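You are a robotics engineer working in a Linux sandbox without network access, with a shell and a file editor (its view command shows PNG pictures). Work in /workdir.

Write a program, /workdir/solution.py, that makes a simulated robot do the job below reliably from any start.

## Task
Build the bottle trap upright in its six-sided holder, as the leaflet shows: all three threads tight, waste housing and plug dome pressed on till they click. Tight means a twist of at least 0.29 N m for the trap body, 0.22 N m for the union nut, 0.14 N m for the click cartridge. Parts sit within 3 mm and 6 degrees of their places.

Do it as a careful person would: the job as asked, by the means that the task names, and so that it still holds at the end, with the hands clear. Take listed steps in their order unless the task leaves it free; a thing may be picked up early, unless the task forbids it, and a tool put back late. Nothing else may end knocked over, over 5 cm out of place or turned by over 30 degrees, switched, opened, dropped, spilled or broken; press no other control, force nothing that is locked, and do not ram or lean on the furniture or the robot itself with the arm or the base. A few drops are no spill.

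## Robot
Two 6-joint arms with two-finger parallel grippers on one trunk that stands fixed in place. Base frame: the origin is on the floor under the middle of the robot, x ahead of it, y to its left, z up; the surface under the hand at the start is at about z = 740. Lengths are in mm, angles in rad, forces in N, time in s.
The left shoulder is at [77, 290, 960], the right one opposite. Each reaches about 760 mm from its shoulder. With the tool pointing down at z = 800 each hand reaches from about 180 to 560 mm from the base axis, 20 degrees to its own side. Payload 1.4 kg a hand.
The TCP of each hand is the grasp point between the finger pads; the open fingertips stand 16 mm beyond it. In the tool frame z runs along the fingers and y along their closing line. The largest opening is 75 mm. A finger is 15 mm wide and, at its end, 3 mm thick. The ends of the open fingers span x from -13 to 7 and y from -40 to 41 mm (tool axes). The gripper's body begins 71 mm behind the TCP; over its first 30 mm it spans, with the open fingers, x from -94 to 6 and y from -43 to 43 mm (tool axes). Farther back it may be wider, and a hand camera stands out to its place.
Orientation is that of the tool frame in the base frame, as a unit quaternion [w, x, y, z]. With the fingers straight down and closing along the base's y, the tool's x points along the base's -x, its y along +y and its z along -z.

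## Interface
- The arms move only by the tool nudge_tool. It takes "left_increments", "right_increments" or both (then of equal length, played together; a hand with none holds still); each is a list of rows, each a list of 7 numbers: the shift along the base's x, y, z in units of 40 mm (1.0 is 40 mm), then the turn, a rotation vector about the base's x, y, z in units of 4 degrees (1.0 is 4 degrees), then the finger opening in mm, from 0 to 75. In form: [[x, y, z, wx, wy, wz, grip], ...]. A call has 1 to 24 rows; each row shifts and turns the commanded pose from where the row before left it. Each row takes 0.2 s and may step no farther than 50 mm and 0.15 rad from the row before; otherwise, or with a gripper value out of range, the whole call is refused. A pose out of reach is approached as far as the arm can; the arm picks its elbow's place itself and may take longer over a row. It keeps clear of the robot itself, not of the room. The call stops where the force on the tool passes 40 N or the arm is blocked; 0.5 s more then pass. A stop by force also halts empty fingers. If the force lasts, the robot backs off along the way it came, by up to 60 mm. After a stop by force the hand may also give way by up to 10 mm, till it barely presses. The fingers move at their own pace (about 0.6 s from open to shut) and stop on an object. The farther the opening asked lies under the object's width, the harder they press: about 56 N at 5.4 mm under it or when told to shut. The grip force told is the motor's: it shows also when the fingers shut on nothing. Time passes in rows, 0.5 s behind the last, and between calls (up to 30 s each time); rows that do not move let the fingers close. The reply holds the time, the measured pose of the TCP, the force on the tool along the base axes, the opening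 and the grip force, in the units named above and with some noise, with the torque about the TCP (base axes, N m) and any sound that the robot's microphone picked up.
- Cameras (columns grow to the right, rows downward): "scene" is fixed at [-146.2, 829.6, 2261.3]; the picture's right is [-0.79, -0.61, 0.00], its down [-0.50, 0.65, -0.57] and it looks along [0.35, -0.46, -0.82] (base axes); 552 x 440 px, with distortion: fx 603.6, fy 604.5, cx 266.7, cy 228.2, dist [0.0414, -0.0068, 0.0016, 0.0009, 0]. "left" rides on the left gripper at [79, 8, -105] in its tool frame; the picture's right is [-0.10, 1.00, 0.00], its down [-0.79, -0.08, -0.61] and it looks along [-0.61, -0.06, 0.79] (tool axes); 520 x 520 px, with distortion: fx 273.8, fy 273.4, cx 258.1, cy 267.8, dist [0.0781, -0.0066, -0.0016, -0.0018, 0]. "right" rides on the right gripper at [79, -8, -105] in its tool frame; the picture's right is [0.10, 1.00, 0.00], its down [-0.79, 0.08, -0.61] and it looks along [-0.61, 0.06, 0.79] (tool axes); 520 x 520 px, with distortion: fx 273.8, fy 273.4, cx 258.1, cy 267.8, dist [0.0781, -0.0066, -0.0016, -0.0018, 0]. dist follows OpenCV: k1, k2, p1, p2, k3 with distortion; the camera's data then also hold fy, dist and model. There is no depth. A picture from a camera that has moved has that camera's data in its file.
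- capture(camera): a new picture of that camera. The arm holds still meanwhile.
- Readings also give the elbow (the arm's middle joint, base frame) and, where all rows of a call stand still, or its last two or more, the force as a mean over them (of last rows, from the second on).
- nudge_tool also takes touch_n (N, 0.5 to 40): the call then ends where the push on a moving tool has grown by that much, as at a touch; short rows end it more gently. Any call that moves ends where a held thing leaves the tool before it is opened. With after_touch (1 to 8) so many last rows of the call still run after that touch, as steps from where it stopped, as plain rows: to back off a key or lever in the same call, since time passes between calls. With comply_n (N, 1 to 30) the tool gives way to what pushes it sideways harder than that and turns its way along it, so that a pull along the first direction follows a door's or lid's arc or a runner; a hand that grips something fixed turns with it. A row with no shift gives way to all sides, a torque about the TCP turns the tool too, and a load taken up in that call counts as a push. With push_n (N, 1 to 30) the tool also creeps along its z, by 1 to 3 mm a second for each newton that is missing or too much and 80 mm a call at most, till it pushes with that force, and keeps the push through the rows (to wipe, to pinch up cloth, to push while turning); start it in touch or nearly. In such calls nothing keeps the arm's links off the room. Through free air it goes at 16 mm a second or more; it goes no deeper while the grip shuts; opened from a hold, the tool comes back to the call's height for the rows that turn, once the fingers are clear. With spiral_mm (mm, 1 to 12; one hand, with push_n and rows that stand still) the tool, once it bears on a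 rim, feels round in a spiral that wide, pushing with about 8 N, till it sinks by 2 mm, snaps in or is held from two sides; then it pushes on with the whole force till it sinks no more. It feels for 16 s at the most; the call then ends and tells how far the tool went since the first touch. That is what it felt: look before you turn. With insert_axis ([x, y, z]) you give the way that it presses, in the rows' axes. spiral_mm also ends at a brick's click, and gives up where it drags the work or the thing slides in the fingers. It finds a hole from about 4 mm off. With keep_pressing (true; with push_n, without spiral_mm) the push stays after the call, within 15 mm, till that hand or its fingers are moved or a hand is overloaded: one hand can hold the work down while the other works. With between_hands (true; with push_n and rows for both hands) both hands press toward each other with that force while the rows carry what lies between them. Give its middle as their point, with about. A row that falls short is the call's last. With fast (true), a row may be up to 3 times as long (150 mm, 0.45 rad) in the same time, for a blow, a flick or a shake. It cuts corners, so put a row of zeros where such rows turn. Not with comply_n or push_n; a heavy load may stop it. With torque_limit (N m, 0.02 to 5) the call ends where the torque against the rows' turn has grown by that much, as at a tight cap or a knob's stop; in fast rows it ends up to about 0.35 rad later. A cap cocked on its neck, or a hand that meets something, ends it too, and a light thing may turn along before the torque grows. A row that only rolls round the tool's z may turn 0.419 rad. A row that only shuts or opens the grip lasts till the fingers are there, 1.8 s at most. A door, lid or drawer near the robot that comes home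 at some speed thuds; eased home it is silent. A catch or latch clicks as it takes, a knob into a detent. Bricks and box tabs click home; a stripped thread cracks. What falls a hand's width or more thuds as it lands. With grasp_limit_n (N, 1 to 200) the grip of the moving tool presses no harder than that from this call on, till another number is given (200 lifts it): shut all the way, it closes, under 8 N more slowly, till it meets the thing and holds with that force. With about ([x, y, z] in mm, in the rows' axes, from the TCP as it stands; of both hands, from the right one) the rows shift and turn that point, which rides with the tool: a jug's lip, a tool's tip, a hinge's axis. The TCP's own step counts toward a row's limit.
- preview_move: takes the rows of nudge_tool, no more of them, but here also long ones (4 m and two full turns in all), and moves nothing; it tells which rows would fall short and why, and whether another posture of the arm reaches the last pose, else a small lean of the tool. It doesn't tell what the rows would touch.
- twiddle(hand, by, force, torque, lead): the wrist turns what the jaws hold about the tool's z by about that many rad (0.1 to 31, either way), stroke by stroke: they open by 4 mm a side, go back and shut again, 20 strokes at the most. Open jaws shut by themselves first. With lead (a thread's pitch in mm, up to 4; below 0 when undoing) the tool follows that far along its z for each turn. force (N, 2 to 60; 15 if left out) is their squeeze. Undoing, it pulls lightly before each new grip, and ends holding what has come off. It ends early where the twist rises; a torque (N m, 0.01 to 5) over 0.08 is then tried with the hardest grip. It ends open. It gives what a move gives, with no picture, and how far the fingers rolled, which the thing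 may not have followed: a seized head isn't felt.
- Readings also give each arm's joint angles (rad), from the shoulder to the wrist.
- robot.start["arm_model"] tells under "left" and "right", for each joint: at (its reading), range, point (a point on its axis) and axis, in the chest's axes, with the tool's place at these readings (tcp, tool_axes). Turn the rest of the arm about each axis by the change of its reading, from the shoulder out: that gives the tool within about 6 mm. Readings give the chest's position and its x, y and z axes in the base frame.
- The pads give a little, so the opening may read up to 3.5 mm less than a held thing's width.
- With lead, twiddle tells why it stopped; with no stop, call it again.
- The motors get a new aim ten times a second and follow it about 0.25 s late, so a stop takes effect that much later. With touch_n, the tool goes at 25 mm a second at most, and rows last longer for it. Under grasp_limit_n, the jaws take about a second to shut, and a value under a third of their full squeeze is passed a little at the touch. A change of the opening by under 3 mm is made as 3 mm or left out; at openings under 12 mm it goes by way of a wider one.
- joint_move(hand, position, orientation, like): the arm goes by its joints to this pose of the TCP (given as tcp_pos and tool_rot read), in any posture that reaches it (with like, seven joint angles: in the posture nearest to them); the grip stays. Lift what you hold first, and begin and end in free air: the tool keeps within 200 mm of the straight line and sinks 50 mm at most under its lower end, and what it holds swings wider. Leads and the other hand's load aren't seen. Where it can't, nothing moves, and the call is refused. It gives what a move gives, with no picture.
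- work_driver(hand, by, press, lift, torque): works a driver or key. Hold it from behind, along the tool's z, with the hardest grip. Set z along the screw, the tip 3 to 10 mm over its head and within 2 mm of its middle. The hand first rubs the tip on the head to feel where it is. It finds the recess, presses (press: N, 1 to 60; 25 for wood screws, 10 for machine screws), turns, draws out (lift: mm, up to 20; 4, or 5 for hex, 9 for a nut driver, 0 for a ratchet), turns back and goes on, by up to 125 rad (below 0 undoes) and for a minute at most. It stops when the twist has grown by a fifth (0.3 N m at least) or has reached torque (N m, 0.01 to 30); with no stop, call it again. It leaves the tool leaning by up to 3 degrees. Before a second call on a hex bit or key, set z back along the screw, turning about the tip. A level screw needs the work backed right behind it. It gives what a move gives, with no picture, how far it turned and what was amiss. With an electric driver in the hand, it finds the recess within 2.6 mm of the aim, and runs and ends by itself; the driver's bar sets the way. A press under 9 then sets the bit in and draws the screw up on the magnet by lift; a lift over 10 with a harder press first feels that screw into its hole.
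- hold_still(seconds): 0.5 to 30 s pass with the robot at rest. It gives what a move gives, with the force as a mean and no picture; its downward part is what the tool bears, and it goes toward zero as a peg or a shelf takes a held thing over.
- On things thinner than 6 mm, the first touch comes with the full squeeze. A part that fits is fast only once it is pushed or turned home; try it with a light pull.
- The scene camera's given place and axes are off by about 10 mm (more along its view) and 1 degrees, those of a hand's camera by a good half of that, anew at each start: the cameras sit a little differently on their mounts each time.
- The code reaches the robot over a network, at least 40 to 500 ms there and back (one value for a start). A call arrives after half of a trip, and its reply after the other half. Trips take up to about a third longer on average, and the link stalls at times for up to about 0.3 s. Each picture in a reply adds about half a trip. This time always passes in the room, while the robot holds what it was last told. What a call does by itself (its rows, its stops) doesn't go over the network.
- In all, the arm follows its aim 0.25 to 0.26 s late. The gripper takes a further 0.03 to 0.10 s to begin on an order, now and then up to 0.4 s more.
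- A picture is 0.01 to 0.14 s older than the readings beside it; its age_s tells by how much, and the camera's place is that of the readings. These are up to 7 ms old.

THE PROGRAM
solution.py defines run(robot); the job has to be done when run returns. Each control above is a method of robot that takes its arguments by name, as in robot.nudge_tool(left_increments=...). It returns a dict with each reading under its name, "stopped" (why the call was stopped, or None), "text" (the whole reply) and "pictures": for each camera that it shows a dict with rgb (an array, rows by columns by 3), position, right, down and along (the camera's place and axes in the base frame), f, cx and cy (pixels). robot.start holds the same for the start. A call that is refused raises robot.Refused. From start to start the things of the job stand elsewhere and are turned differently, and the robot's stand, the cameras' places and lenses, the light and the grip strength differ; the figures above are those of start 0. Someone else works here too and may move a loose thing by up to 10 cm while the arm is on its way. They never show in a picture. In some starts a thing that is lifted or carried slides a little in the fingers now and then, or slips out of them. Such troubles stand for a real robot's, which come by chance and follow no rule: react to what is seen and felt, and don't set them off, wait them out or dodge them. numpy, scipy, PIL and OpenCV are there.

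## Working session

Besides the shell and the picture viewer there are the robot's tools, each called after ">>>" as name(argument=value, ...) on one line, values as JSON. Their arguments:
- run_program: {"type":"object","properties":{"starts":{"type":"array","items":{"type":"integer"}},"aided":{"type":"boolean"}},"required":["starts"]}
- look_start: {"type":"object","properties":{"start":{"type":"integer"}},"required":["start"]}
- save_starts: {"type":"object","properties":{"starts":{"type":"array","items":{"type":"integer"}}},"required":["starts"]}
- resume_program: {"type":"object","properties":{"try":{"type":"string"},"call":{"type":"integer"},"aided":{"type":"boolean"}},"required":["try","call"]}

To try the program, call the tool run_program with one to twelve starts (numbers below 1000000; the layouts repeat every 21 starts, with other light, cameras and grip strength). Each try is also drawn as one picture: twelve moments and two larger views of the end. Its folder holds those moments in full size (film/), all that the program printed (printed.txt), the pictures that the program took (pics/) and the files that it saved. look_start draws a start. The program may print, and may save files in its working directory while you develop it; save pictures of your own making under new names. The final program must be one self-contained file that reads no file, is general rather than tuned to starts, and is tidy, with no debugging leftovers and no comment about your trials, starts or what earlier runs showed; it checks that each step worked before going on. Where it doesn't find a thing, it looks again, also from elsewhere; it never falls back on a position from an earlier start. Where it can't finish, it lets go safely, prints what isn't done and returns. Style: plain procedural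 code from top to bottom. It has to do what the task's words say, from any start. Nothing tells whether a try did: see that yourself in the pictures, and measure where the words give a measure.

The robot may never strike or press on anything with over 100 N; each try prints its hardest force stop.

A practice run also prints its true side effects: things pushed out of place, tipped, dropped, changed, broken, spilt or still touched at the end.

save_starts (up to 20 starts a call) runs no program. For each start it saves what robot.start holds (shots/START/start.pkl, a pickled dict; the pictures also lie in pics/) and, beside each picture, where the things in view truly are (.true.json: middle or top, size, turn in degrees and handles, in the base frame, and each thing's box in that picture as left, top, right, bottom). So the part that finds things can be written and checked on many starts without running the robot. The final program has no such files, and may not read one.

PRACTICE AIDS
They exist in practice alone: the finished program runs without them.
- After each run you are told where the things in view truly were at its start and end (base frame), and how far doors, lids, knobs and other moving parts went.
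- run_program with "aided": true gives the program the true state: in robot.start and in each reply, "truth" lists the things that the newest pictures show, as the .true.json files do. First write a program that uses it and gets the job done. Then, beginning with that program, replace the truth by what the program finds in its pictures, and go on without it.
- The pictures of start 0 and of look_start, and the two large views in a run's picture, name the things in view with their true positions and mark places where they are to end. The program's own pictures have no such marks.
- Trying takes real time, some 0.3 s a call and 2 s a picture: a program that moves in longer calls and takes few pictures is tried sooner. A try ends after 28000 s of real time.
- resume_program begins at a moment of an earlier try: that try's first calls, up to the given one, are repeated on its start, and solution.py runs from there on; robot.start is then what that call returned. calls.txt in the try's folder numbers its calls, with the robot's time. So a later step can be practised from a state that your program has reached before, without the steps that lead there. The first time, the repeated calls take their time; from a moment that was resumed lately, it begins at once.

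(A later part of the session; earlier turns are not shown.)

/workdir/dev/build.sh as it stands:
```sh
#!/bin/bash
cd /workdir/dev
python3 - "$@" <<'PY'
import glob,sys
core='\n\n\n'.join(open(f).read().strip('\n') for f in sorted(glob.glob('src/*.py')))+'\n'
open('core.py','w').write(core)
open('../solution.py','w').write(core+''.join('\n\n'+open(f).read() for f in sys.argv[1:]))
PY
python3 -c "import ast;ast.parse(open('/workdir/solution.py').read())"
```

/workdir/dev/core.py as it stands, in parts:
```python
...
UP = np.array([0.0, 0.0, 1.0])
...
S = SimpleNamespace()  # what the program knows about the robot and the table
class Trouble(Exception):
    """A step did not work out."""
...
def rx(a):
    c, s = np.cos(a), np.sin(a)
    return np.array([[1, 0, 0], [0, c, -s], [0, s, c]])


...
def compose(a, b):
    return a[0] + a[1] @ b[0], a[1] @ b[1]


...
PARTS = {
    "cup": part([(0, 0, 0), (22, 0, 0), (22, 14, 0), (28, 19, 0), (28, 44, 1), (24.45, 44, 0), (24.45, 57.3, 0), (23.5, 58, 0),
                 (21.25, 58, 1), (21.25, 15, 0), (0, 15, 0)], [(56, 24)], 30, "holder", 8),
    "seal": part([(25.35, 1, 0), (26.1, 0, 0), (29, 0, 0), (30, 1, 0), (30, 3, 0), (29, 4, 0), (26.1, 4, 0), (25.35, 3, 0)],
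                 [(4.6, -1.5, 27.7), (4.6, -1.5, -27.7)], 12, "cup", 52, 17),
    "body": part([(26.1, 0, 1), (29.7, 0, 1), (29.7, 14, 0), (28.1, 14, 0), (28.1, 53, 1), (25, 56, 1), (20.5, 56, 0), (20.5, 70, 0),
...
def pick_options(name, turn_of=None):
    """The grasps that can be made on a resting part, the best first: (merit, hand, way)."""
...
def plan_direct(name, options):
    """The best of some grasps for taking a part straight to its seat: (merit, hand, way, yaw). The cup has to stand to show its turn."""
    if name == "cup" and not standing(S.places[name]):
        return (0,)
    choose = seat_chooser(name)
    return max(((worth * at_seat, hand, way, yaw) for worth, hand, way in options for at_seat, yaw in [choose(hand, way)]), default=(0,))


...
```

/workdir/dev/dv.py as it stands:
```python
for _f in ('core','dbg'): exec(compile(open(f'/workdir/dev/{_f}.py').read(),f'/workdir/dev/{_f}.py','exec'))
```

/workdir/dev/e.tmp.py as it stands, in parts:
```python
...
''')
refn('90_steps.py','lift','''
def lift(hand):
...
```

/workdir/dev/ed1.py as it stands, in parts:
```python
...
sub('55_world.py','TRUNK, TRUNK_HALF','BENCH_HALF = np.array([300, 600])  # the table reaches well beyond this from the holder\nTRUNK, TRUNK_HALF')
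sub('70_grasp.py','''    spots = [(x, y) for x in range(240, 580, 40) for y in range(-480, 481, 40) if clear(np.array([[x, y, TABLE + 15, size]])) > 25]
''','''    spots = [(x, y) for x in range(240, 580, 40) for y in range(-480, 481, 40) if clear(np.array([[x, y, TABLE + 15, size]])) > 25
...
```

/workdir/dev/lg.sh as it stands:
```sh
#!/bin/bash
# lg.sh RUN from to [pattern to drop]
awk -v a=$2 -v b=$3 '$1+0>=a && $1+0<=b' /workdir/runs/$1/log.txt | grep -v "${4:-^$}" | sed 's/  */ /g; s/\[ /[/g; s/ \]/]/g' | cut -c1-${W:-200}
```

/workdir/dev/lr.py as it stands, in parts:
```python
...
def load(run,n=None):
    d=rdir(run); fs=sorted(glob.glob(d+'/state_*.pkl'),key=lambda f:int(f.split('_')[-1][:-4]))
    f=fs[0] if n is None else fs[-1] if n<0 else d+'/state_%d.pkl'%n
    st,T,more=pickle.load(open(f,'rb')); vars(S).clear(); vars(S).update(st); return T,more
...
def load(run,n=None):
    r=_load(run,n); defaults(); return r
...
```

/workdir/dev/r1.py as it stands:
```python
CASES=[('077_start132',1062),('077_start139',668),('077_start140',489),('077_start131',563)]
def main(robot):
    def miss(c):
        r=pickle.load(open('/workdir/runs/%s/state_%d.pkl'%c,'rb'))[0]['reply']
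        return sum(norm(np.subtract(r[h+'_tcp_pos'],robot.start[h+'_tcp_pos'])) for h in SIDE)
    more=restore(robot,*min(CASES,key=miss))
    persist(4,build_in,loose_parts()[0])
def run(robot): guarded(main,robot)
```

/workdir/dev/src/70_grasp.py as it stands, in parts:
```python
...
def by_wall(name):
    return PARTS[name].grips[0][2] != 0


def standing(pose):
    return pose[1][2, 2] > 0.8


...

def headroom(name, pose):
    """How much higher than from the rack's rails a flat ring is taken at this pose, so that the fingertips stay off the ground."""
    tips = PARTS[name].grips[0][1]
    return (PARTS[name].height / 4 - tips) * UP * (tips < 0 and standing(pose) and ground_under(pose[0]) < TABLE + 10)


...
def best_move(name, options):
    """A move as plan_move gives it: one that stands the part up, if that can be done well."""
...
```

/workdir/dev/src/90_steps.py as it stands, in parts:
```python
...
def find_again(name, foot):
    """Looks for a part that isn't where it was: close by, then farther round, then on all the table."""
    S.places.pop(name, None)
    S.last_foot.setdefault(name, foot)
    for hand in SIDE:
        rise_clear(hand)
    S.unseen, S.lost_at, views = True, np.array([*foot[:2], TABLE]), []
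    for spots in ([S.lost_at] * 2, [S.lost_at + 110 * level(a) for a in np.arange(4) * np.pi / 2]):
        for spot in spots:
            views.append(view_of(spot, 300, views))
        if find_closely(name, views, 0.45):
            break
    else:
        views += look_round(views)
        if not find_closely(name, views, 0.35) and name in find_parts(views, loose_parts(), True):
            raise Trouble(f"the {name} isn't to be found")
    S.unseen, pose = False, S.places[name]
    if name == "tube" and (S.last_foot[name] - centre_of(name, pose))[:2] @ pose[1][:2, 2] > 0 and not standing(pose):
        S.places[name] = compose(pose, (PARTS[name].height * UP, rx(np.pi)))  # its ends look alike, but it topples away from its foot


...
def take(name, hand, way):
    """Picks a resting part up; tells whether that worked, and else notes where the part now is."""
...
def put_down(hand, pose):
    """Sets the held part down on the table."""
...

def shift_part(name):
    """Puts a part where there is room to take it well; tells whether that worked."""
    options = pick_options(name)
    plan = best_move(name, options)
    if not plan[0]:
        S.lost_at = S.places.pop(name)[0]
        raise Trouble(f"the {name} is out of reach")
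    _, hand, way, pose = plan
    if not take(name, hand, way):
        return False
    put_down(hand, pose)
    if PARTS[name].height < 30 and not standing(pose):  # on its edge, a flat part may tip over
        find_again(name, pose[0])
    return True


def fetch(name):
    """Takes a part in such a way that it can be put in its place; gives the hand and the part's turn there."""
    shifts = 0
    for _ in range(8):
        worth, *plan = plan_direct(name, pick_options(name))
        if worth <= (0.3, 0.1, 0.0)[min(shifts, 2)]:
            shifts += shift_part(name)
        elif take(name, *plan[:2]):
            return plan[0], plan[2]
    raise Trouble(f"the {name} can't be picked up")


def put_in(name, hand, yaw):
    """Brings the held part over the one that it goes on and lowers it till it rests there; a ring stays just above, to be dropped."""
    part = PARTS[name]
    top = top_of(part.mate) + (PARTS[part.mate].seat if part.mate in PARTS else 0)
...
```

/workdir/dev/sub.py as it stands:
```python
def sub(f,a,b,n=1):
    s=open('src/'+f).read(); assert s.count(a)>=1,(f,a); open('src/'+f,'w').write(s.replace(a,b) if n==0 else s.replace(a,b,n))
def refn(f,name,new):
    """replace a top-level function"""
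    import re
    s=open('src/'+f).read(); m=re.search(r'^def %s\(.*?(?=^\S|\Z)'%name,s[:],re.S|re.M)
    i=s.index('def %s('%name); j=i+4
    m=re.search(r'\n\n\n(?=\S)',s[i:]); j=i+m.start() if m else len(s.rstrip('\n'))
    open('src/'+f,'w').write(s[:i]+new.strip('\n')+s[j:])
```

```bash
cd /workdir/dev; export OMP_NUM_THREADS=1; W=170 ./lg.sh 081_start132 1062 1100 | head -12; ls ../runs/081_start132/*.pkl; cat > t61.py <<'EOF'
exec(open('lr.py').read())
load('081_start132',-1); name='gasket'
p=S.places[name]; print(p)
for f in 0,1:
    S.places[name]=compose(p,(f*8*UP,rx(f*np.pi)))
    o=pick_options(name); print(len(o),[(round(a,2),h,np.round(w,2)) for a,h,w in o[:3]])
    if o: print(plan_direct(name,o))
EOF
python3 t61.py
```

```text
1062 ===== build_in gasket t1873 cpu0
1062 FIND AGAIN gasket [484. -112. 740.] T[gasket [345.0, 236.0] yaw -83.0 tilt 90 z [734.0, 804.0]]
1066 found 2 missing ['gasket'] gasket 0.00
1074 found 6 missing ['gasket'] gasket 0.06
../runs/081_start132/rec.pkl
../runs/081_start132/state_1062.pkl
../runs/081_start132/state_1110.pkl
../runs/081_start132/state_1118.pkl
../runs/081_start132/state_1126.pkl
../runs/081_start132/state_1134.pkl
(array([350.58, 234.95, 767.12]), array([[ 0.12, -0.  , -0.99],
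       [-0.99, -0.  , -0.12],
       [-0.  ,  1.  , -0.  ]]))
6 [(np.float64(0.14), 'right', array([1.  , 4.19, 1.06, 0.  ])), (np.float64(0.14), 'right', array([1.  , 4.45, 1.06, 0.  ])), (np.float64(0.14), 'right', array([1.  , 3.93, 1.06, 0.  ]))]
(np.float64(0.08210309236383515), 'right', (1, np.float64(4.1887902047863905), 1.064650843716541, 0.0), np.float64(-3.6912065498534115))
6 [(np.float64(0.8), 'left', array([0.  , 1.57, 1.06, 0.  ])), (np.float64(0.74), 'left', array([1.  , 1.57, 1.06, 0.  ])), (np.float64(0.69), 'left', array([0.  , 1.31, 1.06, 0.  ]))]
(np.float64(0.4587231572333742), 'left', (0, np.float64(1.5707963267948966), 1.064650843716541, 0.0), np.float64(-2.2251204385948773))
```

```bash
cd /workdir/dev; export OMP_NUM_THREADS=1; cat > e.py <<'EOF'
exec(open('sub.py').read())
sub('70_grasp.py','''def headroom(name, pose):''','''def turned_over(name, pose):
    return compose(pose, (PARTS[name].height * UP, rx(np.pi)))


def headroom(name, pose):''')
sub('90_steps.py','''compose(pose, (PARTS[name].height * UP, rx(np.pi)))  # its ends look alike, but it topples away from its foot
''','''turned_over(name, pose)  # its ends look alike, but it topples away from its foot
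    if by_wall(name) and pose[1][2, 2] < 0.3 and max(pick_options(name), default=(0,))[0] < 0.3:
        S.places[name] = turned_over(name, pose)  # on its edge, either face of a flat ring may count as its top
''')
refn('90_steps.py','shift_part','''def shift_part(name):
    """Puts a part where there is room to take it well, if there is a way to; tells whether that is settled."""
    worth, *plan = best_move(name, pick_options(name))
    if worth:
        hand, way, pose = plan
        if not take(name, hand, way):
            return False
        put_down(hand, pose)
        if PARTS[name].height < 30 and not standing(pose):  # on its edge, a flat part may tip over
            find_again(name, pose[0])
    return True
''')
refn('90_steps.py','fetch','''def fetch(name):
    """Takes a part in such a way that it can be put in its place; gives the hand and the part's turn there."""
    shifts = 0
    for _ in range(8):
        pose = S.places[name]
        worth, *plan = plan_direct(name, pick_options(name))
        if worth <= (0.3, 0.1, 0.0)[min(shifts, 2)]:
            shifts += shift_part(name)
        elif take(name, *plan[:2]):
            return plan[0], plan[2]
        if not worth and S.places[name] is pose:
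            break
    S.lost_at = S.places.pop(name)[0]
    raise Trouble(f"the {name} can't be picked up")
''')
EOF
python3 e.py;  ./build.sh xlog.py r1.py; python3 undef.py | grep -v "unused local"
```

```text
unused globals {'run'}
```

>>> resume_program(try="077_start132", call=1062, aided=true)

```text
start 132: the program ran to its end; ended at 2039 s after 88 calls; force stops 0; side effects: none; picture: runs/082_start132/film.png
truly, at the start (base frame, mm): trap cup middle [423.0, 323.0, 769.0], turned 143.0 degrees; cup seal middle [465.0, -217.0, 756.0], turned -90.0 degrees; dip tube middle [541.0, 202.0, 790.0], turned -17.0 degrees; cone washer middle [465.0, -285.0, 758.0], turned -90.0 degrees; basin gasket middle [306.0, -375.0, 744.0], turned -24.0 degrees; waste strainer middle [486.0, -496.0, 751.0], turned 85.0 degrees; trap body middle [622.0, 280.0, 766.0], turned -111.0 degrees; union nut middle [398.0, -103.0, 752.0], turned -11.0 degrees; waste housing middle [501.0, 125.0, 764.0], turned 10.0 degrees; click cartridge middle [552.0, -179.0, 751.0], turned 142.0 degrees; plug dome middle [656.0, -409.0, 751.0], turned 177.0 degrees
truly, at the end (base frame, mm): dip tube middle [520.0, -50.0, 874.0], turned -124.0 degrees; basin gasket middle [520.0, -49.0, 956.0], turned -141.0 degrees; waste strainer middle [486.0, -496.0, 751.0], turned 85.0 degrees; trap body middle [520.0, -59.0, 832.0], turned -92.0 degrees; union nut middle [520.0, -50.0, 868.0], turned 118.0 degrees; waste housing middle [520.0, -50.0, 933.0], turned -8.0 degrees; click cartridge middle [541.0, -194.0, 751.0], turned -128.0 degrees; plug dome middle [656.0, -409.0, 751.0], turned 177.0 degrees; leaflet middle [798.0, -45.0, 873.0], turned -93.0 degrees
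```

>>> resume_program(try="077_start140", call=489, aided=true)

```text
start 140: the program ran to its end; ended at 827 s after 119 calls; force stops 0; side effects: none; picture: runs/083_start140/film.png
truly, at the start (base frame, mm): trap cup middle [359.0, 132.0, 769.0], turned -26.0 degrees; cup seal middle [462.0, -61.0, 756.0], turned -93.0 degrees; dip tube middle [460.0, 485.0, 790.0], turned -129.0 degrees; cone washer middle [465.0, -135.0, 758.0], turned -90.0 degrees; basin gasket middle [669.0, -235.0, 744.0], turned 137.0 degrees; waste strainer middle [583.0, -171.0, 751.0], turned 90.0 degrees; trap body middle [521.0, 276.0, 766.0], turned 152.0 degrees; union nut middle [654.0, 381.0, 752.0], turned -98.0 degrees; waste housing middle [544.0, 430.0, 764.0], turned 10.0 degrees; click cartridge middle [435.0, -354.0, 751.0], turned -174.0 degrees; plug dome middle [326.0, -179.0, 751.0], turned 114.0 degrees
truly, at the end (base frame, mm): trap cup middle [520.0, 100.0, 777.0], turned -33.0 degrees; cup seal middle [521.0, 100.0, 794.0], turned -40.0 degrees; dip tube middle [520.0, 100.0, 874.0], turned -69.0 degrees; cone washer middle [520.0, 101.0, 872.0], turned 111.0 degrees; basin gasket middle [669.0, -235.0, 744.0], turned 137.0 degrees; waste strainer middle [583.0, -171.0, 751.0], turned 90.0 degrees; trap body middle [520.0, 91.0, 832.0], turned -88.0 degrees; union nut middle [654.0, 381.0, 752.0], turned -98.0 degrees; waste housing middle [544.0, 430.0, 764.0], turned 10.0 degrees; click cartridge middle [435.0, -354.0, 751.0], turned -174.0 degrees; plug dome middle [326.0, -179.0, 751.0], turned 114.0 degrees; leaflet middle [808.0, 54.0, 873.0], turned -82.0 degrees
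```

>>> resume_program(try="077_start131", call=563, aided=true)

```text
start 131: the program ran to its end; ended at 1022 s after 121 calls; force stops 0; side effects: none; picture: runs/084_start131/film.png
truly, at the start (base frame, mm): trap cup middle [475.0, -46.0, 769.0], turned -173.0 degrees; cup seal middle [465.0, -467.0, 756.0], turned -90.0 degrees; dip tube middle [613.0, 56.0, 790.0], turned 111.0 degrees; cone washer middle [461.0, -548.0, 758.0], turned -91.0 degrees; basin gasket middle [496.0, -399.0, 744.0], turned -138.0 degrees; waste strainer middle [606.0, -340.0, 751.0], turned -37.0 degrees; trap body middle [349.0, -246.0, 766.0], turned -126.0 degrees; union nut middle [368.0, -114.0, 752.0], turned -121.0 degrees; waste housing middle [614.0, -137.0, 764.0], turned -87.0 degrees; click cartridge middle [352.0, -328.0, 751.0], turned 168.0 degrees; plug dome middle [600.0, -479.0, 751.0], turned 100.0 degrees
truly, at the end (base frame, mm): trap cup middle [520.0, -300.0, 777.0], turned 147.0 degrees; cup seal middle [519.0, -300.0, 794.0], turned -7.0 degrees; dip tube middle [519.0, -299.0, 874.0], turned -154.0 degrees; basin gasket middle [496.0, -399.0, 744.0], turned -138.0 degrees; waste strainer middle [606.0, -340.0, 751.0], turned -37.0 degrees; trap body middle [520.0, -309.0, 832.0], turned -92.0 degrees; union nut middle [520.0, -300.0, 874.0], turned 156.0 degrees; waste housing middle [614.0, -137.0, 764.0], turned -88.0 degrees; click cartridge middle [352.0, -328.0, 751.0], turned 168.0 degrees; plug dome middle [600.0, -479.0, 751.0], turned 100.0 degrees; leaflet middle [809.0, -279.0, 873.0], turned -104.0 degrees
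```

```bash
cd /workdir/dev; ./sm.sh 082_start132 083_start140 084_start131; W=150 ./lg.sh 083_start140 489 580 | head -50
cp -r src /tmp/src_084
```

```text
082_start132 | 1062 GASKET FIND@1062 s.48 s.50 | END 1150 cpu42
083_start140 | 489 WASHER FIND@489 FIND@501 miss@513 mv:washer l10 L s.80 | END 608 cpu26
084_start131 | 563 NUT FIND@563 mv:nut L FIND@610 L s.71 | END 684 cpu30
 489 ===== build_in washer t681 cpu0
 489 FIND AGAIN washer [500. -10. 942.] T[washer [616.0, -116.0] yaw 53.0 tilt 16 z [740.0, 761.0]]
 493 found 2 missing [] washer 0.79[604. -122. 744.]
 497 found 4 missing [] washer 0.67[601. -122. 746.]
 497 found again [601. -122. 742.] [0. 0. 1.] T[washer [607.0, -124.0] yaw 62.0 tilt 0 z [740.0, 748.0]]
 497 direct washer 19 0.57
 497 take washer right 0 [60. 48. 0.] q2 1.37
 501 resting washer 14 0.35/122 [1.8 -5.8 -2.6] [-0. -0. 0.] T[washer [607.0, -124.0] yaw 62.0 tilt 0 z [740.0, 748.0]]
 501 FIND AGAIN washer [601. -122. 742.] T[washer [607.0, -124.0] yaw 62.0 tilt 0 z [740.0, 748.0]]
 509 found 2 missing [] washer 0.81[605. -123. 744.]
 513 found 4 missing [] washer 0.74[606. -123. 743.]
 513 found again [606. -123. 739.] [0. 0. 1.] T[washer [607.0, -124.0] yaw 62.0 tilt 0 z [740.0, 748.0]]
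 513 taken False gap 75.1
 513 direct washer 17 0.26
 513 ===== shift_part washer t728 cpu19
 513 move washer 0.36 [280. 40. 740.]
 513 take washer right 0 [45. 30. 0.] q2 1.02
 516 resting washer 14 0.61/124 [1.5 -0.1 -1.9] [-0. 0. 0.] T[washer [607.0, -124.0] yaw 62.0 tilt 0 z [740.0, 748.0]]
 522 resting washer 4 0.43/122 [-0.7 -0. 0.5] [0. 0. 0.] T[washer [607.0, -124.0] yaw 62.0 tilt 0 z [740.0, 748.0]]
 528 held washer 0.77/119 [-0.3 0. -0.3] [0. 0. -0.] gap 38.9 T[washer [595.0, -133.0] yaw 62.0 tilt 0 z [790.0, 799.0]]
 528 taken True gap 38.9
 542 lowered 10.5 of 14.0 at [276.6 35. 757.2] lag [3.3 0. -4.2] F [-2.8, -7.4, 14.6] T [0.18, 0.21, 0.13] gap 38.9
 546 resting washer 20 0.87/124 [-0.1 0.7 0.3] [0. 0.1 -0.] T[washer [282.0, 37.0] yaw 78.0 tilt 0 z [740.0, 748.0]]
 546 direct washer 173 0.83
 546 take washer left 0 [285. 30. 0.] q2 2.44
 550 resting washer 14 0.91/126 [0.7 -2.9 1.5] [-0.1 0.1 0.] T[washer [282.0, 37.0] yaw 78.0 tilt 0 z [740.0, 748.0]]
 559 resting washer 4 0.89/124 [-0.4 -0.2 0.6] [-0.1 0.1 -0.] T[washer [282.0, 37.0] yaw 78.0 tilt 0 z [740.0, 748.0]]
 566 held washer 0.81/122 [-0.2 -0. -0.1] [-0. 0. 0.] gap 38.9 T[washer [274.0, 49.0] yaw 76.0 tilt 1 z [793.0, 802.0]]
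 566 taken True gap 38.9
 566 ===== put_in washer left t791 cpu23
 569 watch right [451. -20. 974.]
 571 reg l [-1.5 -0.2 0.3] 0.68/242
 571 reg r [-3.2 0. 0.7] 0.54/168
 571 see tube 0.65(0.62)/171 moved [0.3 0. 0.] at [0.3 0. 109.] lean [0.6 0.1] T[tube [520.0, 100.0] yaw -69.0 tilt 0 z [824.0, 924.0]]
 571 see washer 0.76(0.74)/182 moved [0.9 -0.8 -0.6] at [0.2 1. 205.3] lean [0.5 -0.3] T[washer [519.0, 101.0] yaw 111.0 tilt 1 z [945.0, 954.0]]
 574 reg l [-1.3 -0.3 0.4] 0.68/244
 574 reg r [-3. -0. 0.9] 0.54/170
 574 see tube 0.60(0.48)/147 moved [0.2 -0. -0.6] at [1.3 0.2 183.5] lean [0.6 0.2] T[tube [520.0, 100.0] yaw -69.0 tilt 0 z [824.0, 924.0]]
 574 see washer 0.79(0.74)/174 moved [-0.3 0.4 0.3] at [0.9 -0.1 193.] lean [0.4 0.2] T[washer [520.0, 100.0] yaw 110.0 tilt 1 z [933.0, 942.0]]
```

```bash
cd /workdir/dev; cat src/10_math.py src/20_arm.py src/80_press.py src/85_screw.py
```

```text
"""Builds the bottle trap in its holder, step by step as the leaflet shows.

Lengths are in mm, angles in rad. A pose is a pair (place, rotation matrix) in the base frame.
"""
from types import SimpleNamespace

import cv2
import numpy as np
from scipy.spatial.distance import cdist
from scipy.spatial.transform import Rotation

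TABLE = 740.0
SIDE = {"left": 1.0, "right": -1.0}
OTHER = {"left": "right", "right": "left"}
UP = np.array([0.0, 0.0, 1.0])
DOWN = np.diag([-1.0, 1.0, -1.0])
DEG = np.pi / 180
CIRCLE = np.array([[np.cos(a), np.sin(a), 0] for a in np.arange(16) * np.pi / 8])

S = SimpleNamespace()  # what the program knows about the robot and the table


class Trouble(Exception):
    """A step did not work out."""


# ---------------------------------------------------------------- geometry

def rx(a):
    c, s = np.cos(a), np.sin(a)
    return np.array([[1, 0, 0], [0, c, -s], [0, s, c]])


def ry(a):
    c, s = np.cos(a), np.sin(a)
    return np.array([[c, 0, s], [0, 1, 0], [-s, 0, c]])


def rz(a):
    c, s = np.cos(a), np.sin(a)
    return np.array([[c, -s, 0], [s, c, 0], [0, 0, 1]])


def turn(vector):
    return cv2.Rodrigues(np.asarray(vector, float))[0]


def turn_vector(R):
    return Rotation.from_matrix(R).as_rotvec()


def norm(v):
    return np.linalg.norm(v, axis=-1)


def unit(v):
    return v / np.maximum(norm(v), 1e-9)[..., None]


def wrap(a, period=2 * np.pi):
    return (a + period / 2) % period - period / 2


def bearing(v):
    return np.arctan2(v[1], v[0])


def level(a):
    return np.array([np.cos(a), np.sin(a), 0.0])


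def swing(a, b):
    """The shortest turn that takes direction a to direction b."""
    axis = np.cross(a, b)
    return turn(unit(axis) * np.arctan2(norm(axis), a @ b))


def compose(a, b):
    return a[0] + a[1] @ b[0], a[1] @ b[1]


def invert(a):
    return -a[1].T @ a[0], a[1].T


def place(pose, points):
    return np.asarray(points, float) @ pose[1].T + pose[0]


def tool(heading, tilt):
    """Fingers closing level, leaning from straight down toward the heading."""
    return rz(heading) @ ry(-tilt) @ DOWN
# ---------------------------------------------------------------- the arms

JOINT_LOW = np.array([-2.58, -1.53, 0.36, -1.535, 0.035, -2.059])
JOINT_HIGH = np.array([2.58, 2.05, 3.05, 1.535, 3.106, 2.059])
BACKLASH = 0.085 * DEG  # to either side, in the first joint
BENT_ELBOW = 0.75  # with a straighter elbow the readings can't be trusted
UPPER_ARM, FOREARM, FOREARM_BEND = 264.0, 252.24, 0.2402
WRIST_TO_TCP = np.array([44.0, 0.0, 166.3])
# An arm's errors: joint offsets, give under weight, play of the wrist joints, the camera's mount, the arm's foot.
OFFSETS, GIVE, PLAY, MOUNT, FOOT = slice(0, 6), slice(6, 11), slice(11, 14), slice(14, 20), slice(20, 25)
ERROR_USUAL = np.r_[[0] * 6, 0.04, 0.05, 0.3, 0.5, 0.27, 0.1, 0.1, 0.25, [0] * 11] * DEG
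ERROR_SPREAD = np.r_[np.array([0.6, 0.6, 0.6, 3, 3, 3, 0.06, 0.1, 0.25, 0.5, 0.3, 0.07, 0.07, 0.15]) * DEG,
                     5.5, 3.5, 5.5, [0.35 * DEG] * 3, 20, 10, 10, 0.3 * DEG, 0.3 * DEG]


def shoulder(hand):
    return np.array([60.0, 300.0 * SIDE[hand], 960.0])


def links(hand, q):
    """The places of shoulder, elbow, forearm's end and wrist, and the tool's pose."""
    s = SIDE[hand]
    column = rz(-s * q[0])
    upper = column @ ry(q[1])
    fore = upper @ ry(q[2] - np.pi / 2)
    wrist = fore @ ry(q[3] - np.pi / 2)
    R = wrist @ rx(s * (q[4] - np.pi / 2)) @ rz(s * q[5]) @ DOWN
    steps = [shoulder(hand) + 20 * column[:, 0], UPPER_ARM * upper[:, 2], fore @ [245, 0, 60], -74 * wrist[:, 2]]
    points = np.cumsum(steps, 0)
    return points, (points[3] + R @ WRIST_TO_TCP, R)


def forward(hand, q):
    return links(hand, q)[1]


def inverse(hand, pose, loose=False):
    """The joint angles for a tool pose; None beyond the arm's length, unless loose."""
    s = SIDE[hand]
    wrist = pose[0] - pose[1] @ WRIST_TO_TCP - shoulder(hand)
    column = bearing(wrist)
    M = rz(-column) @ pose[1] @ DOWN
    pitch = np.arctan2(M[0, 2], M[2, 2])
    x = np.hypot(wrist[0], wrist[1]) - 20 + 74 * np.sin(pitch)
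    z = wrist[2] + 74 * np.cos(pitch)
    c = (x * x + z * z - UPPER_ARM ** 2 - FOREARM ** 2) / (2 * UPPER_ARM * FOREARM)
    if abs(c) > 1 and not loose:
        return None
    bend = np.arccos(np.clip(c, -1, 1))
    q1 = np.arctan2(x, z) - np.arctan2(FOREARM * np.sin(bend), UPPER_ARM + FOREARM * np.cos(bend))
    q2 = bend + FOREARM_BEND
    return np.array([-s * column, q1, q2, pitch - q1 - q2 + np.pi,
                     np.pi / 2 - s * np.arcsin(np.clip(M[1, 2], -1, 1)), s * np.arctan2(M[1, 0], M[1, 1])])


def weight_torques(hand, q):
    """Roughly what the arm's own weight puts on its joints, in N m."""
    s = SIDE[hand]
    points, pose = links(hand, q)
    across = rz(-s * q[0])[:, 1]
    masses = [(1.47, (points[0] + points[1]) / 2), (0.98, (points[1] + points[2]) / 2),
              (0.47, (points[2] + points[3]) / 2), (0.40, points[3]), (0.75, place(pose, [-36, 0, -100]))]
    axes = [across, across, across, s * unit(np.cross(across, -pose[1][:, 2])), -s * pose[1][:, 2]]
    pivots = [points[0], points[1], points[2], points[3], points[3]]
    torques = [0.0]
    for k, (axis, pivot) in enumerate(zip(axes, pivots)):
        lever = sum(m * (at - pivot) for m, at in masses[k:])
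        torques.append(0.00981 * (lever[0] * axis[1] - lever[1] * axis[0]))
    return np.array(torques)


def joint_errors(torques, errors):
    play = np.r_[0, 0, 0, errors[PLAY]] * np.tanh(torques / 0.05)
    return errors[OFFSETS] + np.r_[0, errors[GIVE]] * torques + play


def foot_error(hand, errors):
    R = turn([*errors[FOOT][3:], 0])
    return errors[FOOT][:3] + shoulder(hand) - R @ shoulder(hand), R


def real_pose(hand, q, errors, torques=None):
    """Where the tool really is when the motors read these angles."""
    torques = weight_torques(hand, q) if torques is None else torques
    return compose(foot_error(hand, errors), forward(hand, q + joint_errors(torques, errors)))


def true_pose(hand, read):
    return real_pose(hand, inverse(hand, read, loose=True), S.errors[hand])


def motor_joints(hand, pose):
    """The motor angles that really put the tool at this pose."""
    errors = S.errors[hand]
    real = inverse(hand, compose(invert(foot_error(hand, errors)), pose), loose=True)
    q = real - errors[OFFSETS]
    for _ in range(2):
        q = real - joint_errors(weight_torques(hand, q), errors)
    return q


def slack(hand, pose, elbow=BENT_ELBOW):
    """How far the nearest joint is from its limit at this pose; negative out of reach."""
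    real = inverse(hand, pose)
    q = None if real is None else inverse(hand, (pose[0] - S.errors[hand][FOOT][:3], pose[1]))
    if q is None:
        return -1.0
    q = q - S.errors[hand][OFFSETS]
    return min((q - JOINT_LOW).min(), (JOINT_HIGH - q).min(), real[2] - elbow)


def mount(hand, errors=None):
    """The hand camera's pose in the tool frame, as it is given or with an arm's errors."""
    at, R = S.given_mount[hand]
    return (at, R) if errors is None else (at + errors[MOUNT][:3], turn(errors[MOUNT][3:]) @ R)
# ---------------------------------------------------------------- pressing

STIFFNESS = np.array([370, 370, 370, 16, 16, 16.0])  # of the joints, in N m per rad


def jacobian(hand, q):
    """How the finger pads shift and turn with each joint."""
    before = forward(hand, q)
    after = [forward(hand, q + nudge) for nudge in 1e-4 * np.eye(6)]
    return np.array([np.r_[place(pose, PAD) - place(before, PAD), turn_vector(pose[1] @ before[1].T)] for pose in after]).T / 1e-4


def press(hand, most):
    """Pushes the held part straight down, harder and harder till it clicks, and eases off; tells whether it clicked.

    The soft joints are wound up for each force, so that the tool neither slides nor tips.
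    """
    goal, rest = here(hand), inverse(hand, S.read[hand], loose=True)
    J, weight, errors = jacobian(hand, rest), weight_torques(hand, rest), S.errors[hand]
    per_newton, trim, clicked, resting = J[2] / 1000, np.zeros(6), False, S.read[hand][0][2]

    def wind_up(force):
        torques = force * per_newton
        return forward(hand, rest + trim - torques / STIFFNESS + joint_errors(weight, errors) - joint_errors(weight + torques, errors))

    for force in np.arange(3.0, 2 * most, 2.0):
        reply = send(hand, [wind_up(force)])
        felt = reply[hand + "_contact_force"][2]
        pose = real_pose(hand, inverse(hand, S.read[hand], loose=True), errors, weight + felt * per_newton)
        miss = np.r_[(place(goal, PAD) - place(pose, PAD)) * [1, 1, 0], turn_vector(goal[1] @ pose[1].T)]
        trim += 0.5 * np.linalg.solve(J, miss)
        clicked = "snap" in reply["text"] or "click" in reply["text"]
        if clicked or reply["stopped"] or felt > most:
            break
    for share in np.arange(0.85, -0.1, -0.15):
        if S.read[hand][0][2] > resting + 1 or reply["stopped"]:
            S.command[hand] = S.read[hand]
            break
        trim *= 0.7
        reply = send(hand, [wind_up(max(share, 0) * force)])
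    return clicked
# ---------------------------------------------------------------- screwing

# For each thread: its pitch, the twist that is asked, and the one that is aimed at, as the readings are rough.
THREADS = {"body": (3.0, 0.29, 0.47), "nut": (3.0, 0.22, 0.43), "cartridge": (1.25, 0.14, 0.28)}


def arm_error(hand, known, others=()):
    """How far off the arm is at the tower, by what its camera shows, or else as it is known."""
    view = look(hand)
    hide_hand(view, OTHER[hand], S.fixed["holder"][0])
    shift = -register(view, others)
    return shift if view.registered else known


def close_in(hand, pose, others=()):
    """Takes the open hand to a pose at the tower, guided by its camera; gives how far off the arm is there."""
    travel(hand, backed(pose, 40))
    shift = arm_error(hand, np.zeros(3), others)
    go_straight(hand, (pose[0] + shift, pose[1]), 8)
    shift = arm_error(hand, shift, others)
    settle(hand, (pose[0] + shift, pose[1]))
    return shift


def brace(hand):
    """Holds the housing by its neck, from the side, so that it can't turn along."""
    foot, choices = S.places["housing"][0], []
    for aside in np.arange(0, 51, 5) * DEG:
        R = tool(bearing(foot - shoulder(hand)) - SIDE[hand] * aside, 90 * DEG)
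        pose = foot - 2 * UP - 11 * R[:, 2], R
        choices.append((min(slack(hand, pose), slack(hand, backed(pose, 40)), 0.12) + 0.01 * aside, pose))
    S.grip[hand] = 70.0
    close_in(hand, max(choices, key=lambda choice: choice[0])[1])
    set_grip(hand, 0, grasp_limit_n=200)
    if abs(S.gap[hand] - 41) > 4:
        raise Trouble("the housing isn't held by its neck")


def let_loose(hand, opening, strained=True):
    """Takes the strain off the arm, opens the fingers and draws them back."""
    if strained:
        go_straight(hand, here(hand))
    set_grip(hand, opening)
    go_straight(hand, backed(aim(hand)), 10)


def stroke_pose(name, foot, heading, tilt):
    return compose((foot + (2.5 if name == "body" else 1) * UP, np.eye(3)), grasp(name, 0, heading, tilt))


def plan_strokes(name, foot, hand, opening):
    """The lean and the first and last heading for long strokes round a part."""
    nearest, plans = surroundings(obstacles([name])), []
    balls = hand_balls(hand, opening)
    its_balls = arm_balls(OTHER[hand], here(OTHER[hand]), hand_balls(OTHER[hand], 70))
    for tilt in (0, 12, 22, 30, 37, 45, 52, 60, 68, 76):
        run = 0
        for heading in bearing(foot - shoulder(hand)) + np.arange(-110, 111, 5) * DEG:
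            pose = stroke_pose(name, foot, heading, tilt * DEG)
            own = arm_balls(hand, pose, balls)
            fine = min(slack(hand, pose), slack(hand, backed(pose, 40)) + 0.04) > 0.1 and nearest(own) > -0.5 and apart(own, its_balls) > 6
            run = run + 1 if fine else 0
            plans.append((min(run, 25) + 0.05 * run - 0.15 * abs(tilt - 22), tilt * DEG, heading, run - 1))
    _, tilt, first, steps = max(plans)
    if steps < 5:
        raise Trouble(f"no room to turn the {name}")
    spare = max(steps - 24, 0) * 2.5 * DEG
    return tilt, first - spare, first - steps * 5 * DEG + spare


def screw(name, hand):
    """Turns a part down its thread, stroke by stroke, till the twist shows that it is tight; gives how far it turned."""
    pitch, asked, wanted = THREADS[name]
    (foot, axes), width = S.places[name], PARTS[name].grips[0][0]
    length = 2 * np.pi * (foot - seat_pose(name)[0])[2] / pitch
    S.grip[hand] = opening = 40.0 if name == "cartridge" else 72.0
    tilt, first, last = plan_strokes(name, foot, hand, opening)
    middle = (first + last) / 2
    offsets, lag = {middle: close_in(hand, stroke_pose(name, foot, middle, tilt))}, aim(hand)[0] - here(hand)[0]
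    turned_by, idle, twists, best, careful, misses = 0.0, [], [0, 0], 0.0, 0, 0

    def heading():
        return first + wrap(bearing(-aim(hand)[1][:, 0]) - first)

    def foot_after(angle):
        return foot - min(turned_by + max(angle, 0), length) * pitch / (2 * np.pi) * UP

    def turn_to(goal, step, lift=0.0, **options):
        start, known = heading(), sorted(offsets)
        angles = np.linspace(start, goal, int(abs(goal - start) / (step * DEG)) + 2)[1:]
        shifts = lag + np.transpose([np.interp(angles, known, [offsets[angle][k] for angle in known]) for k in range(3)])
        shifts[:-2] += lift * UP
        reply = follow(hand, [stroke_pose(name, foot_after(start - angle) + shift, angle, tilt) for angle, shift in zip(angles, shifts)], **options)
        return reply, start - heading()

    while best < wanted and turned_by < length + 1.2 * 2 * np.pi and first - last > 15 * DEG and misses < 3:
        if S.grip[hand] or heading() < last + 0.5 * DEG:
            set_grip(hand, opening)
            if "out of reach" in turn_to(first, 6.5, 2.5)[0]["text"]:
                first = min(heading(), first) - 4 * DEG
                continue
            if first not in offsets:
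                offsets[first] = arm_error(hand, offsets[middle])
            settle(hand, stroke_pose(name, foot_after(0) + offsets[first], first, tilt), (1.2, 1.2, 1))
            lag = aim(hand)[0] - here(hand)[0]
            set_grip(hand, 0, grasp_limit_n=200)
            if abs(S.gap[hand] - width + 1) > 4:
                first, S.grip[hand], misses = first - 15 * DEG, opening, misses + 1
                continue
        if careful:
            reply, angle = turn_to(heading() - 1.5 * DEG, 2)
            twists.append(reply[hand + "_torque"][2] - np.median(idle or [0.07]))
            best, careful = max(best, np.mean(twists[-3:])), 4 if twists[-1] > 0.5 * asked else careful - 1
        else:
            near_end = turned_by + first - last > length - np.pi / 2
            reply, angle = turn_to(last, 2.5 if near_end else 5, torque_limit=0.5 * wanted)
            careful = 4 if reply["stopped"] or reply[hand + "_torque"][2] > np.median(idle or [0.07]) + asked else 0
            idle += [reply[hand + "_torque"][2]] * (not careful and not near_end)
        turned_by += angle
        S.places[name] = foot_after(0), rz(-turned_by) @ axes
        if "out of reach" in reply["text"]:
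            last = heading() + 4 * DEG
        if S.gap[hand] < width - 6:
            break
    let_loose(hand, opening)
    if best < asked + 0.04:
        raise Trouble(f"the {name} doesn't get tight")
    return turned_by
```

```bash
cd /workdir/dev; ./build.sh xlog.py; df -h /workdir | tail -1
```

```text
/dev/vda        252G  2.9G   79G   4% /
```

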